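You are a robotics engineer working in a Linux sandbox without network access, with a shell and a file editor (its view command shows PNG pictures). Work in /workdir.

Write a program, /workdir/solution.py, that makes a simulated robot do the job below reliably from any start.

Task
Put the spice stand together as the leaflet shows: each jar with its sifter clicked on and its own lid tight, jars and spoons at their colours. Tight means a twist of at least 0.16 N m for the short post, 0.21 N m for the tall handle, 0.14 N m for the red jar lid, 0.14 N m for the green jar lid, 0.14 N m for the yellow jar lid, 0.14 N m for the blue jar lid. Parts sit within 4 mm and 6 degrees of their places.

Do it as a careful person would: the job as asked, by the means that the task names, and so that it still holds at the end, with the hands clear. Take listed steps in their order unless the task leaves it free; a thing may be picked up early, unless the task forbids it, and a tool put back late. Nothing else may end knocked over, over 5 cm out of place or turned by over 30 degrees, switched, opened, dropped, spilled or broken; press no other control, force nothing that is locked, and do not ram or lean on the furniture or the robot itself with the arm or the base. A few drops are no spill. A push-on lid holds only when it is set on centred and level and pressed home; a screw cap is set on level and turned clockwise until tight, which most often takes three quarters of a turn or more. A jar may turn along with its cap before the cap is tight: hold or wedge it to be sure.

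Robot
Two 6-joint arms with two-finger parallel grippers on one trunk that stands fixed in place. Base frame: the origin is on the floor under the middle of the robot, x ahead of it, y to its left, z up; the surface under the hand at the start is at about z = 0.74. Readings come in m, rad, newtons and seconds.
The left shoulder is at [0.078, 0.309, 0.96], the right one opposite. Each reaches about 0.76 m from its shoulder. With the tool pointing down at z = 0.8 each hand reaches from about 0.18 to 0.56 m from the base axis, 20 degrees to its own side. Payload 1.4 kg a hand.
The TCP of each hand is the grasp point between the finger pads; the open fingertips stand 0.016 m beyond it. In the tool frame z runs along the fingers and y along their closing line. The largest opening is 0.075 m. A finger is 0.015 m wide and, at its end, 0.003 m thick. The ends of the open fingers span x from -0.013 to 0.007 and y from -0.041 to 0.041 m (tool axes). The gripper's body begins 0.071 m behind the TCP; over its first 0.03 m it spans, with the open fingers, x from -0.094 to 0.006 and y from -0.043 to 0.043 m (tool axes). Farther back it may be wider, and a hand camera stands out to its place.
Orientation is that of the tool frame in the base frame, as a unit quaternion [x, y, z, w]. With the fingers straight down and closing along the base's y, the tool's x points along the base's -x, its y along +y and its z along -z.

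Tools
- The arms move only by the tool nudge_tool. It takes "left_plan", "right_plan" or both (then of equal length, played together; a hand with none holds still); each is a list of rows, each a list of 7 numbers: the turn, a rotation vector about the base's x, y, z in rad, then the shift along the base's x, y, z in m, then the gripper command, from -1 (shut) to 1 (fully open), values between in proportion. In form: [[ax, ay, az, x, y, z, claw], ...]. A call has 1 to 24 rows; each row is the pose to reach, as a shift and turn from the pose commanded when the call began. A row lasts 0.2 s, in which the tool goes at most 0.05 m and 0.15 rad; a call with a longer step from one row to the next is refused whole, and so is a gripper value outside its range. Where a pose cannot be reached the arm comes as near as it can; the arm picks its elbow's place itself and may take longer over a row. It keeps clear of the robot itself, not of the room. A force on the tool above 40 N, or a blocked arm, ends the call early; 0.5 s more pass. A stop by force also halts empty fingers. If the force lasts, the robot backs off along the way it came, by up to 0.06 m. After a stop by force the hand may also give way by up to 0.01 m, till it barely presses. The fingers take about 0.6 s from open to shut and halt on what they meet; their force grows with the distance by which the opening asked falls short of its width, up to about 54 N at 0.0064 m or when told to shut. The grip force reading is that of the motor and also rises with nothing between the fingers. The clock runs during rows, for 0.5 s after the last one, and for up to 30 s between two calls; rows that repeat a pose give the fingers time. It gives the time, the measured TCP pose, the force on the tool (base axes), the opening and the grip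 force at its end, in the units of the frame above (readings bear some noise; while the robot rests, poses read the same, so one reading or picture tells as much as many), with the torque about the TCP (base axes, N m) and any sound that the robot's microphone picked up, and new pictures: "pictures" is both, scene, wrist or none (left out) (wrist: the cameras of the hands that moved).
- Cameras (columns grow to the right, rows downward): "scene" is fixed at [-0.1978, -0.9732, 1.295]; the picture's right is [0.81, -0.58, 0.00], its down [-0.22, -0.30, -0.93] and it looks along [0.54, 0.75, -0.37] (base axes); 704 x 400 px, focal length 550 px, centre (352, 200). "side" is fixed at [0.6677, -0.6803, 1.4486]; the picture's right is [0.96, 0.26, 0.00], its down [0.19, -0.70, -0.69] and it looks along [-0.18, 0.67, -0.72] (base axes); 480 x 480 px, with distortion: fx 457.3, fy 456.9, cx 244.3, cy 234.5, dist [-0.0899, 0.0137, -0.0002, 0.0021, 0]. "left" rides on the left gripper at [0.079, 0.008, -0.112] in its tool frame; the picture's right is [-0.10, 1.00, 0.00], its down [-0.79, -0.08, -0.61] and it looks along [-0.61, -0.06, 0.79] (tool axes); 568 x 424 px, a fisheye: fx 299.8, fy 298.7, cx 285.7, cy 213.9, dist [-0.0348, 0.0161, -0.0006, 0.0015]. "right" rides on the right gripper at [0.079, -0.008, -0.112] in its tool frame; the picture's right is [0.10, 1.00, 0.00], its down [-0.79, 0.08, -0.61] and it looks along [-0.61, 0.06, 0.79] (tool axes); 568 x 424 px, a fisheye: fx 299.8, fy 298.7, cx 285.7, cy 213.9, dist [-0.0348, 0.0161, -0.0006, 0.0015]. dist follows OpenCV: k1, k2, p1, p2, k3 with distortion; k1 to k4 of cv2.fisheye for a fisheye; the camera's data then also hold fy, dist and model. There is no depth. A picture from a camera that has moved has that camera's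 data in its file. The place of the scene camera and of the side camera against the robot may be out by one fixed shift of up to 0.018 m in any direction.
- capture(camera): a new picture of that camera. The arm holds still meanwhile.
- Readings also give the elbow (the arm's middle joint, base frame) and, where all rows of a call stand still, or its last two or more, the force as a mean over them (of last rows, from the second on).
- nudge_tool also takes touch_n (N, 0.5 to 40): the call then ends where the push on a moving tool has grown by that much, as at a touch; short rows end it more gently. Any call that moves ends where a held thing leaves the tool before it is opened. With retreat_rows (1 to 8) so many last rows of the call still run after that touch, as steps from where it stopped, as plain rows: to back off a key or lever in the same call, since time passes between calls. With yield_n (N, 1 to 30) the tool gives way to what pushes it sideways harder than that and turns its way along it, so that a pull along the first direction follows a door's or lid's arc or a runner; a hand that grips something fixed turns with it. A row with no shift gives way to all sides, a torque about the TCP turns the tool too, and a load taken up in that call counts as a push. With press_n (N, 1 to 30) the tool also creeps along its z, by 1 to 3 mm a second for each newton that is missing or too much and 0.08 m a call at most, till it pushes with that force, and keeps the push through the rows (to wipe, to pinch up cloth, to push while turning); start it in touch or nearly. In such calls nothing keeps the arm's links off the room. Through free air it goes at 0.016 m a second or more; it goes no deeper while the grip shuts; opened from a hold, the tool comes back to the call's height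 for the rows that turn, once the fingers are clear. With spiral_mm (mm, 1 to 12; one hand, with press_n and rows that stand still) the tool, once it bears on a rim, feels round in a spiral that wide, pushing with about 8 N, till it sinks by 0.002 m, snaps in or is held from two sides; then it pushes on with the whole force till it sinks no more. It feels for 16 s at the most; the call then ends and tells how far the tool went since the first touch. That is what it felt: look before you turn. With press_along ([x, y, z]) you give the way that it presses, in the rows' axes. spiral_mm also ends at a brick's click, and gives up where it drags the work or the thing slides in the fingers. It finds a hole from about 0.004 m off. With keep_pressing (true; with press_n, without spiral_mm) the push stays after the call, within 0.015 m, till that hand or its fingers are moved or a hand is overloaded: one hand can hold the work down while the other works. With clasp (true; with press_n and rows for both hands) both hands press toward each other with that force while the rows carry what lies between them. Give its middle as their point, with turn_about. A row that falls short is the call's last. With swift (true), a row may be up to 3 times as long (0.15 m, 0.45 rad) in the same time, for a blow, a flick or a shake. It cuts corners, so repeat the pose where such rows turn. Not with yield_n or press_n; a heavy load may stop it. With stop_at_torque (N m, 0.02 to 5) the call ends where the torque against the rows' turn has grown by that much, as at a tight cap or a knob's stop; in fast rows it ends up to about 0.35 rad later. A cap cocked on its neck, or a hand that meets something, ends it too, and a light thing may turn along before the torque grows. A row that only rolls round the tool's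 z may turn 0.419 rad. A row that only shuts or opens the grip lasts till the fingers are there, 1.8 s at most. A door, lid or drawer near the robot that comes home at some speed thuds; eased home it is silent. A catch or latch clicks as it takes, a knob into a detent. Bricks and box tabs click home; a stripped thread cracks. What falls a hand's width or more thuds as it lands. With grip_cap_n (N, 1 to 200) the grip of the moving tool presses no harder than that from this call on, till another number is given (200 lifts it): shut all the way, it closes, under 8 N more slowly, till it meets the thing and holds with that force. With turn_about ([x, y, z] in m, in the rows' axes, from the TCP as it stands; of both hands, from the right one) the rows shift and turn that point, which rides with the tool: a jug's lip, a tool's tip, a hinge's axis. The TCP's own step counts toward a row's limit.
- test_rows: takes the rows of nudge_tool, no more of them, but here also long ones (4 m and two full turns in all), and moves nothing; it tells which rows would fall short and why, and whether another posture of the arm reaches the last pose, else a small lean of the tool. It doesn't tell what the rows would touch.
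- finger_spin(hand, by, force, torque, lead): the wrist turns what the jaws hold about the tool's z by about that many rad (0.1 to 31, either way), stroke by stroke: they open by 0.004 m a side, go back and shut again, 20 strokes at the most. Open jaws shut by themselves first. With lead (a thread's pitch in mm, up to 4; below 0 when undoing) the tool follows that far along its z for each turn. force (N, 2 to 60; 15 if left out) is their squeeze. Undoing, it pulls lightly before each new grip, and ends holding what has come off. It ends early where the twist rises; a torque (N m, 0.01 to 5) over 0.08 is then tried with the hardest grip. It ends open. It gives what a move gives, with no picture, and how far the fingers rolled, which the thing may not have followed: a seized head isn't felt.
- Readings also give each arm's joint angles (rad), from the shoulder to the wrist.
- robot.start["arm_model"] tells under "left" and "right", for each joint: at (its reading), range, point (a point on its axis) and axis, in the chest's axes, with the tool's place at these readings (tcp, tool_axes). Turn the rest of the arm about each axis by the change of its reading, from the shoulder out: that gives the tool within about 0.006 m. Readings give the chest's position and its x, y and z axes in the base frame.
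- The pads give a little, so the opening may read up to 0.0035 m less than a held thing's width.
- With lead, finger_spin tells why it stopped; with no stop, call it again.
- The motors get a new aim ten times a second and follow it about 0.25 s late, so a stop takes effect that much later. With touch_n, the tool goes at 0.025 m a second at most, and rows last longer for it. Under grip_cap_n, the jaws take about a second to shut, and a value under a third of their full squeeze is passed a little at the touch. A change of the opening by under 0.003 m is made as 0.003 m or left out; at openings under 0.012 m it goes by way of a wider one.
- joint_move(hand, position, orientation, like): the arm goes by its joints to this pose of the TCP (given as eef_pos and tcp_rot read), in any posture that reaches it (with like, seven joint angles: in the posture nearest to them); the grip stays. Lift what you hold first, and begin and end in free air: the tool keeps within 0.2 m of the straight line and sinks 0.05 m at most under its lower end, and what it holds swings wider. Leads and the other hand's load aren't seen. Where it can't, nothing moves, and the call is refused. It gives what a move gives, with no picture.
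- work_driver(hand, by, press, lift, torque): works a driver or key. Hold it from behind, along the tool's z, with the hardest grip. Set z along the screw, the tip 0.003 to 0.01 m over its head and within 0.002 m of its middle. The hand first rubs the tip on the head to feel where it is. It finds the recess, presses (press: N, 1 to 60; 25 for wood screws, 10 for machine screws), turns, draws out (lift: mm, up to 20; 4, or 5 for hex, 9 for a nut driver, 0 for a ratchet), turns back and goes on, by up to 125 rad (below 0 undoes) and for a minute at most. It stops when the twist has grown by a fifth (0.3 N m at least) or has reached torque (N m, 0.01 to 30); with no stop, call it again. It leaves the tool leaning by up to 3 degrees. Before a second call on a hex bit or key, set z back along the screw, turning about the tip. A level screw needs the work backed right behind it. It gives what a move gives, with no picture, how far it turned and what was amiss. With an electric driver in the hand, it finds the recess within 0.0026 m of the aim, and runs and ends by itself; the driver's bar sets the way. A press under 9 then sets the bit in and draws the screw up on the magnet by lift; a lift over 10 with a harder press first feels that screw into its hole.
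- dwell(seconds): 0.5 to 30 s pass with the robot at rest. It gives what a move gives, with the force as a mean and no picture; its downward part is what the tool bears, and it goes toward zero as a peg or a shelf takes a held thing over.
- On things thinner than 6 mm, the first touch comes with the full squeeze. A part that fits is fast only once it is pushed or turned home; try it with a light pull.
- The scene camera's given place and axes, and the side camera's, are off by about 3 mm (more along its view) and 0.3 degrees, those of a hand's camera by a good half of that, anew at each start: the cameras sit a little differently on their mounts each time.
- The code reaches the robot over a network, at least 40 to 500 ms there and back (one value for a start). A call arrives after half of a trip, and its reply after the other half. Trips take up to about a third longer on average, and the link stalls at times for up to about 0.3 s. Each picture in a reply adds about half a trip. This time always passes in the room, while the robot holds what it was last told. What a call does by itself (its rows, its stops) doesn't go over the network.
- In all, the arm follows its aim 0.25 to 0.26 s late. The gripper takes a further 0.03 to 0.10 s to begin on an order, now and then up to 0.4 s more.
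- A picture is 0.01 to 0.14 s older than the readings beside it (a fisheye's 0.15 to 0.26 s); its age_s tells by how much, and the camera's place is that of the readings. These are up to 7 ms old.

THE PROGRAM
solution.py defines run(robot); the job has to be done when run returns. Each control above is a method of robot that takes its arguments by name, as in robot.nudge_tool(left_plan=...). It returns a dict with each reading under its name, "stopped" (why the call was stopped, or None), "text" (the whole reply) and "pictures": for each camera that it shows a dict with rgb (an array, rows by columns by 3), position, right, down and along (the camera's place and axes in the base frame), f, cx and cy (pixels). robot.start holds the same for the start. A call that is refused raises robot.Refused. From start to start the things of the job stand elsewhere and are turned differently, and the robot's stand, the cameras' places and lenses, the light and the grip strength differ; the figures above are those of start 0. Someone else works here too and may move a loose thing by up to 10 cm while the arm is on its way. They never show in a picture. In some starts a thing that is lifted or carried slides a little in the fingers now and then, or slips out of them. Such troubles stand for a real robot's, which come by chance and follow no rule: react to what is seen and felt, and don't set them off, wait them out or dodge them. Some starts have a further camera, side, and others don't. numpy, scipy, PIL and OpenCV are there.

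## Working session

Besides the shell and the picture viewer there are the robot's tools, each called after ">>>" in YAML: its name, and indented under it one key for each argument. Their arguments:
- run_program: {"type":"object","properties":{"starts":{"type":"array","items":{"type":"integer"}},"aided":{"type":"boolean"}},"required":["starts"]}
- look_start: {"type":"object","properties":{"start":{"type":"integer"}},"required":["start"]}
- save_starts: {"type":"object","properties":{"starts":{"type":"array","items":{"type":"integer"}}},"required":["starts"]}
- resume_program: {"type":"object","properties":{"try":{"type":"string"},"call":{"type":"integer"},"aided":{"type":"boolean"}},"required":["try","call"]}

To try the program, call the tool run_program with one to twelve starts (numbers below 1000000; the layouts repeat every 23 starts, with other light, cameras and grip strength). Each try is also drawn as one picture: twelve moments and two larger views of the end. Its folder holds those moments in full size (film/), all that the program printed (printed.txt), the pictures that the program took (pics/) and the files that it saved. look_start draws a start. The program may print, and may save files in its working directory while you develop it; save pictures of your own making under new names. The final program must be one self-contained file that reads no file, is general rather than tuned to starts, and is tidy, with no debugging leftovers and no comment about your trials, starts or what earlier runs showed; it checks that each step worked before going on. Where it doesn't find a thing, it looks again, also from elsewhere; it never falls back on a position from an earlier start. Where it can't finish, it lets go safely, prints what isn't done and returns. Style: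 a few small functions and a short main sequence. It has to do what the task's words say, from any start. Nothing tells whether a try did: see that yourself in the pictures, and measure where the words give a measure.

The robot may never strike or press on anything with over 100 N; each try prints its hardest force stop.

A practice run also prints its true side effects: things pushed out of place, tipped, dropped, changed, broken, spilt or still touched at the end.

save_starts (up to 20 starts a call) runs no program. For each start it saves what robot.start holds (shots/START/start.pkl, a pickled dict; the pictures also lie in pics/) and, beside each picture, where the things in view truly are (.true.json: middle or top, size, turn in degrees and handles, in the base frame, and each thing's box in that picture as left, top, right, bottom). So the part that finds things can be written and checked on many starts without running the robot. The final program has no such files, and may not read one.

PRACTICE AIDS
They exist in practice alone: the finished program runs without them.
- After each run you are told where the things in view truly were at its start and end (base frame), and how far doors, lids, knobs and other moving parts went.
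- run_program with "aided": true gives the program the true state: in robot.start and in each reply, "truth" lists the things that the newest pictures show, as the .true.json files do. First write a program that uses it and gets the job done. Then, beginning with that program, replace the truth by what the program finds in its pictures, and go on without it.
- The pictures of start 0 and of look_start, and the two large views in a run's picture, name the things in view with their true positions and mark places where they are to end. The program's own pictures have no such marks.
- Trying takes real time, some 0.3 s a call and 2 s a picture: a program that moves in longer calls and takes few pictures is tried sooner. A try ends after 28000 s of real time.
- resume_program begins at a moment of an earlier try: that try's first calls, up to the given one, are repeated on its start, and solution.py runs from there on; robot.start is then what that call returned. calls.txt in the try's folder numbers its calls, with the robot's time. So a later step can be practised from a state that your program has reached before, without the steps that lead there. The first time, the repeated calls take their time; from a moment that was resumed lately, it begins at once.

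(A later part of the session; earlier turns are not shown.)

```bash
cd /workdir && wc -l src/*.py && awk 'length>120{print FILENAME":"FNR}' src/*.py && cat build.py
```

```text
   141 src/a_geometry.py
   218 src/b_parts.py
   163 src/c_vision.py
   307 src/d_scene.py
   153 src/e_arm.py
   463 src/f_plan.py
   335 src/g_hands.py
   338 src/h_job.py
  2118 total
src/b_parts.py:39
src/c_vision.py:18
src/d_scene.py:286
src/f_plan.py:24
src/f_plan.py:25
src/f_plan.py:56
src/f_plan.py:194
src/f_plan.py:207
src/f_plan.py:294
src/f_plan.py:313
src/f_plan.py:316
src/f_plan.py:347
src/f_plan.py:460
src/g_hands.py:91
src/h_job.py:236
import glob,sys
text=''.join(open(f).read() for f in sorted(glob.glob('/workdir/src/[a-z]_*.py')))
open('/workdir/dev/sol.py','w').write(text)
if len(sys.argv)>1:
    open('/workdir/solution.py','w').write(text+('' if sys.argv[1]=='final' else '\n\n'+open('/workdir/dev/hook.py').read()+'\n'+open(sys.argv[1]).read()))
```

```bash
cd /workdir && cat src/a_geometry.py src/b_parts.py src/c_vision.py
```

```text
"""Puts the spice stand together: post, plate, handle, jars, sifters, lids, spoons."""
from collections import namedtuple
from functools import cache

import cv2
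import numpy as np
from scipy.spatial import ConvexHull
from scipy.spatial.transform import Rotation

# ---------------------------------------------------------------- geometry

X, Y, Z = np.eye(3)
TABLE = 0.74
MM = 0.001


def norm(v):
    return np.linalg.norm(v, axis=-1)


def unit(v):
    return v / np.maximum(norm(v), 1e-12)[..., None]


def turn(v):
    v = np.asarray(v, float)
    return Rotation.from_rotvec(v.reshape(-1, 3)).as_matrix().reshape(v.shape[:-1] + (3, 3))


def rotvec(R):
    return Rotation.from_matrix(R[..., :3, :3]).as_rotvec()


def frame(R=np.eye(3), p=np.zeros(3)):
    T = np.zeros(np.broadcast_shapes(np.shape(R)[:-2], np.shape(p)[:-1]) + (4, 4))
    T[..., :3, :3], T[..., :3, 3], T[..., 3, 3] = R, p, 1
    return T


def about(axis, angle):
    return frame(turn(np.multiply.outer(angle, axis)))


def shift(p):
    return frame(p=p)


def twist(v):
    return frame(turn(v[:3]), v[3:6])


def inv(T):
    return np.linalg.inv(T)


def apply(T, points):
    return points @ np.swapaxes(T[..., :3, :3], -1, -2) + (T[:3, 3] if T.ndim == 2 else T[..., None, :3, 3])


def polar(radius, angle):
    return np.stack([radius * np.cos(angle), radius * np.sin(angle), 0 * radius * angle], -1)


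def circle(n):
    return np.arange(n) * 2 * np.pi / n


def adjoint(T):
    """Maps a small turn and shift in the frame T to the same motion in the base frame."""
    R = T[:3, :3]
    return np.block([[R, np.zeros((3, 3))], [np.cross(T[:3, 3], R.T).T, R]])


def tool_pose(p, yaw=0.0, pitch=0.0, roll=0.0):
    """The tool at p, leaning by pitch from straight down toward the heading yaw."""
    return shift(p) @ about(Z, yaw) @ about(Y, np.pi - pitch) @ about(Z, roll)


# ---------------------------------------------------------------- kinematics

LIMITS = np.array([[-2.58, 3.01], [-1.53, 2.05], [0.035, 3.05], [-1.535, 1.535], [0.035, 3.10], [-2.06, 2.06]])


def shoulder(side):
    return np.array([0.06, 0.3 * side, 0.96])


def links(side, q):
    """The frames of the six joints and of the tool, for one or many sets of joint angles."""
    steps = [shift(shoulder(side)) @ about(Z, -side * q[..., 0]),
             shift(0.02 * X) @ about(Y, q[..., 1]),
             shift(0.264 * Z) @ about(Y, q[..., 2] - np.pi / 2),
             shift([0.245, 0, 0.06]) @ about(Y, q[..., 3] - np.pi / 2),
             shift(-0.074 * Z) @ about(X, side * (q[..., 4] - np.pi / 2)),
             about(Z, side * q[..., 5]),
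             about(Y, np.pi) @ shift([0.044, 0, 0.1663])]
    for k in range(1, 7):
        steps[k] = steps[k - 1] @ steps[k]
    return steps


def fk(side, q):
    return links(side, q)[-1]


def screws(side, q):
    """The motion (turn, then shift of the base origin) that each joint gives the tool."""
    chain = links(side, q)
    axes = np.stack([T[..., :3, :3] @ axis for T, axis in zip(chain, (-side * Z, Y, Y, Y, side * X, side * Z))], -1)
    return np.concatenate([axes, np.cross(np.stack([T[..., :3, 3] for T in chain[:6]], -1), axes, axis=-2)], -2)


def jacobian(side, q, point):
    S = screws(side, q)
    return S[..., 3:, :] + np.cross(S[..., :3, :], point[..., None], axis=-2)


def margin(q):
    """How far (rad) the joints keep from their limits."""
    return np.minimum(q - LIMITS[:, 0], LIMITS[:, 1] - q).min(-1)


def ik(side, T):
    """Joint angles for one or many tool poses, and how far (rad) they keep from any limit."""
    x, z = T[..., :3, 0], T[..., :3, 2]
    hub = T[..., :3, 3] - 0.044 * x - 0.1663 * z - shoulder(side)
    heading = np.arctan2(hub[..., 1], hub[..., 0])
    out, across = polar(1, heading), polar(1, heading + np.pi / 2)
    pitch = np.arctan2((z * out).sum(-1), -z[..., 2])
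    swing = np.arcsin(np.clip((z * across).sum(-1), -1, 1))
    unrolled = -np.cos(pitch)[..., None] * out - np.sin(pitch)[..., None] * Z
    roll = np.arctan2((np.cross(unrolled, x) * z).sum(-1), (unrolled * x).sum(-1))
    r = norm(hub[..., :2]) - 0.02 - 0.074 * np.sin(pitch)
    h = hub[..., 2] + 0.074 * np.cos(pitch)
    upper, fore, crook = 0.264, np.hypot(0.245, 0.06), np.arctan2(0.06, 0.245)
    stretch = (r * r + h * h - upper ** 2 - fore ** 2) / (2 * upper * fore)
    bend = np.arccos(np.clip(stretch, -1, 1))
    lift = np.arctan2(r, h) - np.arctan2(fore * np.sin(bend), upper + fore * np.cos(bend))
    q = np.stack([-side * heading, lift, bend + crook, np.pi - pitch - lift - bend - crook,
                  np.pi / 2 + side * swing, -side * roll], -1)
    return q, np.minimum(margin(q), np.where(stretch < 1, 0.4 * bend, 1 - stretch))


# ---------------------------------------------------------------- the parts

COLOURS = ("green", "yellow", "blue", "red")
SHADES = COLOURS + ("white", "wood", "lit", "steel")
BASE_TOP, POST_TOP, PLATE_TOP, SOCKET_TOP, JAR_TOP = 16 * MM, 40 * MM, 8 * MM, 22 * MM, 91 * MM
SIFTER_FOOT, LID_FOOT = 85 * MM, 75 * MM
HOLE_RADIUS = 24.5 * MM
HOLES = dict(zip(COLOURS, polar(50 * MM, circle(4) + np.pi / 4)))
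SOCKETS = dict(zip(COLOURS, polar(67 * MM, circle(4))))
SPOONS = {"green": (105, 14.5), "yellow": (100, 12), "blue": (96, 9.5), "red": (112, 18)}


def profiles(kind, colour):
    """A part as turned solids: where each stands, and its corners as (radius, height, shade of the next face)."""
    here = np.eye(4)
    if kind == "base":
        return [(here, [(0, 0, None), (81.8, 0, None), (81.8, 16, "white"), (0, 16, None)]),
                (here, [(3.9, 16, "steel"), (3.9, 28, "steel"), (0, 28, None)])]
    if kind == "stand":
        return [(here, [(0, 0, None), (91, 0, "white"), (91, 122, "white"), (20, 122, None), (20, 165, None)])]
    if kind == "post":
        return [(here, [(0, 0, "steel"), (4.2, 0, "wood"), (13.4, 0, "wood"), (13.4, 40, "wood"), (0, 40, None)]),
                (here, [(3.9, 40, "steel"), (3.9, 60, "steel"), (0, 60, None)])]
    if kind == "handle":
        corners = [(4.2, 0), (11, 0), (11, 14), (7.5, 27), (7.3, 65), (15, 77), (15, 91), (11, 97), (0, 97)]
        return [(here, [(0, 0, "steel")] + [(r, z, "wood") for r, z in corners])]
    if kind == "plate":
        solids = [(here, [(0, 0, None), (81.7, 0, "white"), (81.7, 8, "white"), (0, 8, None)])]
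        for c in COLOURS:
            solids += [(shift(HOLES[c]), [(31, 8, None), (30, 8, c), (25.3, 8, None), (24.5, 8, None)]),
                       (shift(SOCKETS[c]), [(11, 8, None), (9.7, 8, c), (9.7, 22, c), (0, 22, None)])]
        return solids
    if kind == "jar":
        spice = "lit" if colour == "blue" else colour
        return [(here, [(23, 0, None), (23, 19, "glass"), (23, 70, "glass"), (18, 78, "glass"), (18, 91, None)]),
                (here, [(23, 19, colour), (23, 25.2, "lit"), (23, 49.9, colour), (23, 60.1, None), (23, 61, None)]),
                (here, [(21.3, 61, spice), (21.3, 68.7, spice), (13.7, 76, spice), (13.7, 80.8, spice), (0, 80.8, None)])]
    if kind == "spoon":
        length, r = SPOONS[colour]
        bowl = [(r * np.sin(a), -r * np.cos(a), colour) for a in np.linspace(0, np.pi / 2, 4)] + [(0, 0, None)]
        return [(here, [(0, 0, colour), (5.25, 0, colour), (5.25, 68, colour), (4, 77, None)]),
                (shift([4.5 * MM, 0, (length - r) * MM]) @ about(Y, np.pi / 2), bowl)]
    r, h, shade = (18.5, 8.7, "white") if kind == "sifter" else (22.9, 20.6, colour)
    return [(here, [(0, 0, shade), (r, 0, shade), (r, h, shade), (0, h, None)])]


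class Shape:
    """The edges that a part can show, and the cylinders that it fills."""

    def __init__(self, kind, colour):
        rims, flanks, rods = [], [], []
        for T, corners in profiles(kind, colour):
            rz = np.array([c[:2] for c in corners], float) * MM
            run = unit(np.diff(rz, axis=0))
            normal = run[:, ::-1] * [1, -1]
            for k, (_, _, shade) in enumerate(corners[:-1]):
                (r0, z0), (r1, z1) = rz[k], rz[k + 1]
                if z1 > z0:
                    rods.append([*apply(T, z0 * Z), *T[:3, 2], z1 - z0, max(r0, r1), min(r0, r1) * (shade != "glass")])
                if shade not in SHADES:
                    continue
                count = int(np.ceil((z1 - z0) / (4 * MM)))
                for r, z in rz[k] + np.outer(np.arange(count) + 0.5, rz[k + 1] - rz[k]) / max(count, 1):
                    flanks += [[*apply(T, z * Z), *T[:3, 2], r, *normal[k], s, SHADES.index(shade)] for s in (1, -1)]
                for end, other in ((k, k - 1), (k + 1, k + 1)):
                    if rz[end, 0] == 0 or not 0 <= other < len(run):
                        continue
                    inward = run[k] * (k - other)
                    painted = shade not in ("lit", corners[other][2])
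                    if painted or inward @ normal[other] < 0:
                        out = polar(1, circle(max(12, int(rz[end, 0] / (0.7 * MM))))) @ T[:3, :3].T
                        P, own, next_to, into = (out * a + T[:3, 2] * b for a, b in
                                                 (rz[end], normal[k], normal[other], inward))
                        rims.append(np.c_[P + T[:3, 3], np.cross(out, T[:3, 2]), into,
                                          np.full(len(out), SHADES.index(shade)), own, next_to,
                                          np.full(len(out), painted)])
        self.rims, self.flanks, self.rods = np.vstack(rims), np.array(flanks), np.array(rods)
        self.skin = np.vstack([apply(T, polar(r * MM, circle(max(6, int(r / 3)))) + z * MM * Z)
                               for T, corners in profiles(kind, colour) for r, z, _ in corners if r])

    def outline(self, eye):
        """Rows of point, tangent, inward direction and shade for the edges that face this eye."""
        sight = unit(eye - self.rims[:, :3])
        own, other = (sight * self.rims[:, 10:13]).sum(1), (sight * self.rims[:, 13:16]).sum(1)
        rims = self.rims[(own > 0.12) & ((other < 0) | (self.rims[:, 16] > 0)), :10]
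        centre, axis = self.flanks[:, :3], self.flanks[:, 3:6]
        r, nr, nz, sign, shade = self.flanks[:, 6:].T[..., None]
        height = ((eye - centre) * axis).sum(1)[:, None]
        toward = eye - centre - height * axis
        cos = (r - nz / nr * height) / np.maximum(norm(toward), 1e-6)[:, None]
        out = unit(toward) * cos + np.cross(axis, unit(toward)) * sign * np.sqrt(np.maximum(1 - cos ** 2, 0))
        flanks = np.c_[centre + r * out, nr * axis - nz * out, -nr * out - nz * axis, shade]
        return np.vstack([rims, flanks[np.abs(cos[:, 0]) < 0.9]])


class Part:
    """One thing of the job. Its frame has z along its axis and the origin at its foot."""

    def __init__(self, kind, colour=None):
        self.kind, self.colour = kind, colour
        self.name = f"{colour} {kind}" if colour else kind
        self.shape = Shape(kind, colour)
        rods = self.shape.rods
        ends = np.vstack([rods[:, :3], rods[:, :3] + rods[:, 3:6] * rods[:, 6:7]])
        self.height = SPOONS[colour][0] * MM if kind == "spoon" else ends[:, 2].max()
        self.radius = rods[:, 7].max()
        self.reach = norm(self.shape.skin - self.height / 2 * Z).max()
        self.round, self.long = kind not in ("plate", "spoon"), kind in ("post", "handle", "spoon")
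        self.parent, self.local, self.slot = None, np.eye(4), None
        self.holder, self.seat = None, None
        self.lost, self.seated, self.done, self.evidence = True, False, False, 0

    @property
    def found(self):
        return not self.lost and getattr(self.parent, "found", True)

    @property
    def vague(self):
        return not self.seated and (self.lost or self.evidence < 0.42)

    @property
    def loose(self):
        return not self.seated and self.kind not in ("base", "plate", "stand")

    @property
    def pose(self):
        return self.parent.pose @ self.local

    @property
    def middle(self):
        return apply(self.pose, self.height / 2 * Z)

    @property
    def lying(self):
        return self.pose[2, 2] < 0.7

    @property
    def place(self):
        return self.holder.pose @ self.seat

    def spins(self, pose):
        """Whether it is all the same how the part is turned about its axis when it is put there."""
        return self.round or (self.kind == "spoon" and pose[2, 2] > 0.7)

    def rest(self, lying):
        """Its pose when it rests on a surface with its middle over the origin."""
        if not lying:
            return np.eye(4)
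        if self.kind == "spoon":
            length, r = SPOONS[self.colour]
            foot, slope = 5 * MM, (r - 9.5) / (length - r)
        else:
            foot, slope = {"post": (13.5 * MM, 0), "handle": (11 * MM, 0.052), "jar": (23 * MM, 0)}[self.kind]
        return shift([self.height / 2, 0, foot]) @ about(Y, slope - np.pi / 2)

    def attitudes(self):
        """The rests in which to look for it: the one in which it is laid out and, later, one after a fall."""
        if self.kind == "plate":
            heights = [BASE_TOP + POST_TOP] if self.seated else [12 * MM] + [0] * bool(self.parent)
            return [shift(height * Z) for height in heights]
        topples = self.parent and self.kind in ("post", "handle", "jar")
        return [self.rest(self.long)] + ([self.rest(not self.long)] if topples else [])

    def rods(self, pose=None):
        pose = self.pose if pose is None else pose
        rods = self.shape.rods
        return np.c_[apply(pose, rods[:, :3]), rods[:, 3:6] @ pose[:3, :3].T, rods[:, 6:]]

    def distance(self, points):
        """How far the points keep from this part."""
        local = apply(inv(self.pose), points)
        nearest = np.full(points.shape[:-1], np.inf)
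        for k, rod in enumerate(self.shape.rods):
            along = (local - rod[:3]) @ rod[3:6]
            side = np.sqrt(np.maximum(((local - rod[:3]) ** 2).sum(-1) - along ** 2, 0)) - rod[7]
            if self.kind == "plate" and k == 0:
                side = np.maximum(side, HOLE_RADIUS - norm(np.abs(local[..., :2]) - HOLES["green"][:2]))
            end = np.abs(along - rod[6] / 2) - rod[6] / 2
            outside = np.hypot(np.maximum(side, 0), np.maximum(end, 0))
            nearest = np.minimum(nearest, outside + np.minimum(np.maximum(side, end), 0))
        return nearest


# ---------------------------------------------------------------- the hand

def finger_balls():
    """One finger as balls (x, y, z, radius), its pad lying in the plane y = 0."""
    levels, width, thick = (-62, -52, -45, -35, -20, 0, 16), (102, 102, 78, 57, 39, 20, 6), (26, 26, 20, 16, 10, 6, 3)
    balls = []
    for z in (14.5, 11, 6.5, 1, -6, -14, -23, -33, -44, -58):
        r, far = np.interp(z, levels, thick) / 2, np.interp(z, levels, width)
        balls += [(x, r, z, r) for x in np.linspace(6 - r, r - far, 3 if z > 5 else 4 if z > -10 else 5)]
    return np.array(balls) * MM


FINGER, EYE = finger_balls(), np.array([79, 0, -112]) * MM
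BODY = np.array([(x, y, -78, 15) for x in (-6, -31, -57, -82) for y in (-31, 0, 31)]
                + [(-44, 0, z, 35) for z in (-108, -140)]) * MM


def hand_balls(side, gap):
    """Fingers, body and, last, the camera on its stick, as balls in the tool frame, for one or many openings."""
    camera = [(x, 8 * side, -122, 7) for x in (0, 14, 28, 42, 56, 70)] + [(87, 9 * side, -122, 19)]
    balls = np.vstack([FINGER, FINGER * [1, -1, 1, 1], BODY, np.array(camera) * MM])
    travel = np.repeat([0.5, -0.5, 0], [len(FINGER), len(FINGER), len(BODY) + len(camera)])
    return balls + np.multiply.outer(gap, np.outer(travel, [0, 1, 0, 0]))


def arm_balls(side, q, gap):
    """Centres and radii of hand, wrist and forearm, with a margin that grows away from the TCP."""
    chain, hand = links(side, q), hand_balls(side, gap)
    elbow, wrist, knuckle = (chain[k][..., :3, 3] for k in (2, 3, 4))
    limb = np.stack([knuckle, wrist, 0.75 * wrist + 0.25 * elbow, (wrist + elbow) / 2], -2)
    shut = hand_balls(side, 0)
    radii = np.r_[shut[:, 3] + 0.03 * np.maximum(norm(shut[:, :3]) - 0.02, 0), np.full(4, 0.04)]
    return np.concatenate([apply(chain[6], hand[..., :3]), limb], -2), radii


# ---------------------------------------------------------------- pictures

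def soft(x):
    return np.clip(np.maximum(0.5 + x, 0.15 + 0.1 * x), 0, 1)


def shade_maps(rgb):
    """How well each pixel fits each of the SHADES, from 0 to 255."""
    r, g, b = cv2.split(np.log(cv2.GaussianBlur(rgb.astype(np.float32), (0, 0), 0.8) + 8))
    warm, deep, lit = r - g, g - b, soft((np.maximum(np.maximum(r, g), b) - 3.7) / 0.4)
    maps = [soft((0.11 - warm) / 0.1) * soft((deep - 0.3) / 0.15),
            soft((deep - 2.5 * warm - 0.25) / 0.3) * soft((warm - 0.06) / 0.1),
            soft((-0.15 - deep) / 0.25),
            soft((warm - 0.62) / 0.2),
            soft((0.17 - np.abs(warm)) / 0.1) * soft((0.28 - np.abs(deep)) / 0.15),
            soft((0.2 - np.abs(warm - 0.34)) / 0.08) * soft((deep - 0.33) / 0.15) * soft((0.6 - deep + 2.5 * warm) / 0.3),
            np.ones_like(lit)]
    steel = np.maximum(soft((0.5 - deep) / 0.2), 1 - lit)
    return (np.dstack([shade * lit for shade in maps] + [steel]) * 255).astype(np.uint8)


def lab(rgb):
    return cv2.cvtColor(rgb.astype(np.float32) / 255, cv2.COLOR_RGB2Lab) * np.float32([0.7, 1, 1])


def edge_maps(rgb):
    """Edge direction as a vector of the doubled angle, less the grain around it: one coarse map and one fine."""
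    picture = cv2.GaussianBlur(lab(rgb), (0, 0), 0.8)
    gx, gy = (cv2.Sobel(picture, cv2.CV_32F, dx, 1 - dx, scale=1 / 8) for dx in (1, 0))
    edges = np.dstack([(gx * gx - gy * gy).sum(2), 2 * (gx * gy).sum(2)])
    edges *= 127 / (norm(edges)[..., None] + 3.0)
    edges = np.clip(edges - cv2.blur(edges, (41, 41)), -127, 127)
    return [cv2.GaussianBlur(edges, (0, 0), blur).astype(np.int8) for blur in (2.5, 0.7)]


def hidden(points, eye, rods):
    """Which points have one of the cylinders between them and the eye."""
    reach = norm(eye - points)[:, None]
    sight = (eye - points) / reach
    offset = points[:, None] - rods[:, :3]
    along, climb = (offset * rods[:, 3:6]).sum(-1), sight @ rods[:, 3:6].T + 1e-9
    enter, leave = np.sort([(0.4 * MM - along) / climb, (rods[:, 6] - 0.4 * MM - along) / climb], axis=0)
    enter, leave = np.maximum(enter, 0), np.minimum(leave, reach)
    slope = (offset * sight[:, None]).sum(-1) - along * climb
    t = np.clip(-slope / (1 - climb ** 2 + 1e-9), enter, leave)
    miss = (offset ** 2).sum(-1) - along ** 2 + 2 * t * slope + t * t * (1 - climb ** 2)
    return ((leave > enter) & (miss < np.maximum(rods[:, 8] - 0.5 * MM, 0) ** 2)).any(1)


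def screened(points, eye, tool, gap):
    """Which points have the hand between them and the eye."""
    balls = hand_balls(0, gap)[:-7]
    centres, sight = apply(tool, balls[:, :3]) - eye, points - eye
    along = np.minimum(unit(sight) @ centres.T, norm(sight)[:, None])
    miss = (centres ** 2).sum(1) - 2 * along * (unit(sight) @ centres.T) + along ** 2
    return (miss < (balls[:, 3] * 1.15 + 1.5 * MM) ** 2).any(1)


class View:
    """A picture of a hand's camera, with the arm as it stood."""

    def __init__(self, arm, picture):
        self.arm, self.q, self.gap = arm, arm.q - arm.lean * BACKLASH, arm.gap
        axes = Rotation.from_matrix(np.transpose([picture[k] for k in ("right", "down", "along")])).as_matrix()
        self.mount = inv(fk(arm.side, arm.q)) @ frame(axes, picture["position"])
        self.focal = np.array([picture["f"], picture["fy"]])
        self.centre = np.array([picture["cx"], picture["cy"]]) - 0.5
        self.lens = [*picture["dist"][::-1], 1]
        self.rgb = picture["rgb"]
        self.size = np.array(self.rgb.shape[1::-1])
        self.shades, self.edges = shade_maps(self.rgb), edge_maps(self.rgb)
        self.place()

    def place(self):
        """Puts the camera where the arm's present calibration has it."""
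        self.tool = fk(self.arm.side, self.q + self.arm.offset(self.q))
        self.pose = self.tool @ self.mount @ twist(self.arm.error[18:])

    def pixels(self, points):
        seen = (points - self.pose[:3, 3]) @ self.pose[:3, :3]
        r = norm(seen[..., :2]) + 1e-12
        angle = np.minimum(np.arctan2(r, seen[..., 2]), 1.5)
        return seen[..., :2] * (angle * np.polyval(self.lens, angle ** 2) / r)[..., None] * self.focal + self.centre

    def rays(self, pixels):
        flat, angles = (pixels - self.centre) / self.focal, np.linspace(0, 1.5, 300)
        angle = np.interp(norm(flat), angles * np.polyval(self.lens, angles ** 2), angles)
        return np.c_[unit(flat) * np.sin(angle)[:, None], np.cos(angle)]

    def shows(self, points, rods=()):
        """Which points lie in the picture with neither the hand nor one of the cylinders in front."""
        pixels, eye = self.pixels(points), self.pose[:3, 3]
        ok = ((pixels > 6) & (pixels < self.size - 7)).all(-1) & (norm((pixels - self.centre) / self.focal) < 0.97)
        ok[ok] = ~screened(points[ok], eye, self.tool, self.gap)
        if len(rods) and ok.any():
            ok[ok] = ~hidden(points[ok], eye, rods)
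        return ok


class Outline:
    """The edge points of a part, at a supposed pose, as one view would show them."""

    def __init__(self, view, part, pose, others, most=110):
        rows = part.shape.outline(apply(inv(pose), view.pose[:3, 3]))
        shown = view.shows(apply(pose, rows[:, :3]), np.vstack([part.rods(pose), others]))
        self.view, self.share = view, shown.mean()
        rows = rows[shown]
        rows = rows[np.linspace(0, len(rows) - 1, min(most, len(rows))).astype(int)]
        self.rows, points = rows, apply(pose, rows[:, :3])
        self.pixels, self.shade = view.pixels(points), rows[:, 9].astype(int)
        moves = np.stack([view.pixels(points + 1e-5 * axis) - self.pixels for axis in pose[:3, :3].T], -1) * 1e5
        tangent, inward = (np.einsum("mij,mj->mi", moves, rows[:, k:k + 3]) for k in (3, 6))
        normal = unit(tangent[:, ::-1] * [1, -1])
        self.normal = normal * -np.sign((normal * inward).sum(1))[:, None]
        self.slope = np.concatenate([np.cross(rows[:, None, :3], moves), moves], -1)

    def __len__(self):
        return len(self.pixels)

    def match(self, steps, level):
        """For each small motion of the part and each point, the evidence of an edge with the right shade inside."""
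        def index(pixels):
            at = np.clip(pixels + 0.5, 0, self.view.size - 1).astype(int)
            return at[..., 1], at[..., 0]
        pixels = self.pixels + (steps @ self.slope.reshape(-1, 6).T).reshape(len(steps), -1, 2)
        nx, ny = self.normal.T
        edge = self.view.edges[level][index(pixels)]
        inside = self.view.shades[(*index(pixels - (3, 2.2)[level] * self.normal), self.shade)]
        along = edge[..., 0] * (nx * nx - ny * ny) + edge[..., 1] * (2 * nx * ny)
        return (along + 15) * inside / (142 * 255)

    def edges(self, reach=3.0):
        """How far out each edge truly lies (pixels), and which of them were found."""
        steps = np.arange(-reach - 1, reach + 1.1, 0.5)
        grid = (self.pixels[:, None] + self.normal[:, None] * steps[:, None]).astype(np.float32)
        cut = lab(np.clip(cv2.remap(self.view.rgb.astype(np.float32), grid, None, cv2.INTER_CUBIC), 0, 255))
        cut = cv2.GaussianBlur(cut, (7, 1), 1.2)
        rise = norm(cut[:, 2:] - cut[:, :-2])
        before, peak, after = rise[:, :-2], rise[:, 1:-1], rise[:, 2:]
        at = np.clip(grid[:, 2:-2] - 2.2 * self.normal[:, None] + 0.5, 0, self.view.size - 1).astype(int)
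        shade = self.view.shades[at[..., 1], at[..., 0], self.shade[:, None]]
        good = (peak >= before) & (peak >= after) & (peak > 1.0) & (shade > 10)
        best = (good * np.sqrt(peak * (shade + 30.0)) * np.exp(-(steps[2:-2] / reach) ** 2)).argmax(1)
        a, b, c, found = (x[np.arange(len(best)), best] for x in (before, peak, after, good))
        return steps[2:-2][best] + 0.25 * (a - c) / np.minimum(a - 2 * b + c, -1e-6), found


def best_step(outlines, spread, tries=500):
    """The small motion, among those that the covariance allows, that best lays the outlines on the edges."""
    values, vectors = np.linalg.eigh(spread)
    root = vectors * np.sqrt(np.maximum(values, 0))
    total = sum(map(len, outlines))
    swing = np.sqrt(sum(((o.slope @ root) ** 2).sum((0, 1)) for o in outlines) / total) + 1e-6
    random, best = np.random.default_rng(0), np.zeros((1, 6))
    for level, pixels, count, keep in ((0, 99, tries, 8), (0, 3, 150, 6), (1, 1.5, 150, 4), (1, 0.6, 100, 1)):
        if level or swing.max() > 2.5:
            noise = random.normal(size=(count, 6)) * np.minimum(pixels / swing, 1.3 if pixels == 99 else 0.7)
            best = np.vstack([best, best[np.arange(count) % len(best)] + noise])
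            score = sum(o.match(best @ root.T, level).sum(1) for o in outlines)
            best = best[np.argsort(0.006 * total * (best ** 2).sum(1) - score)[:keep]]
    return root @ best[0]
```

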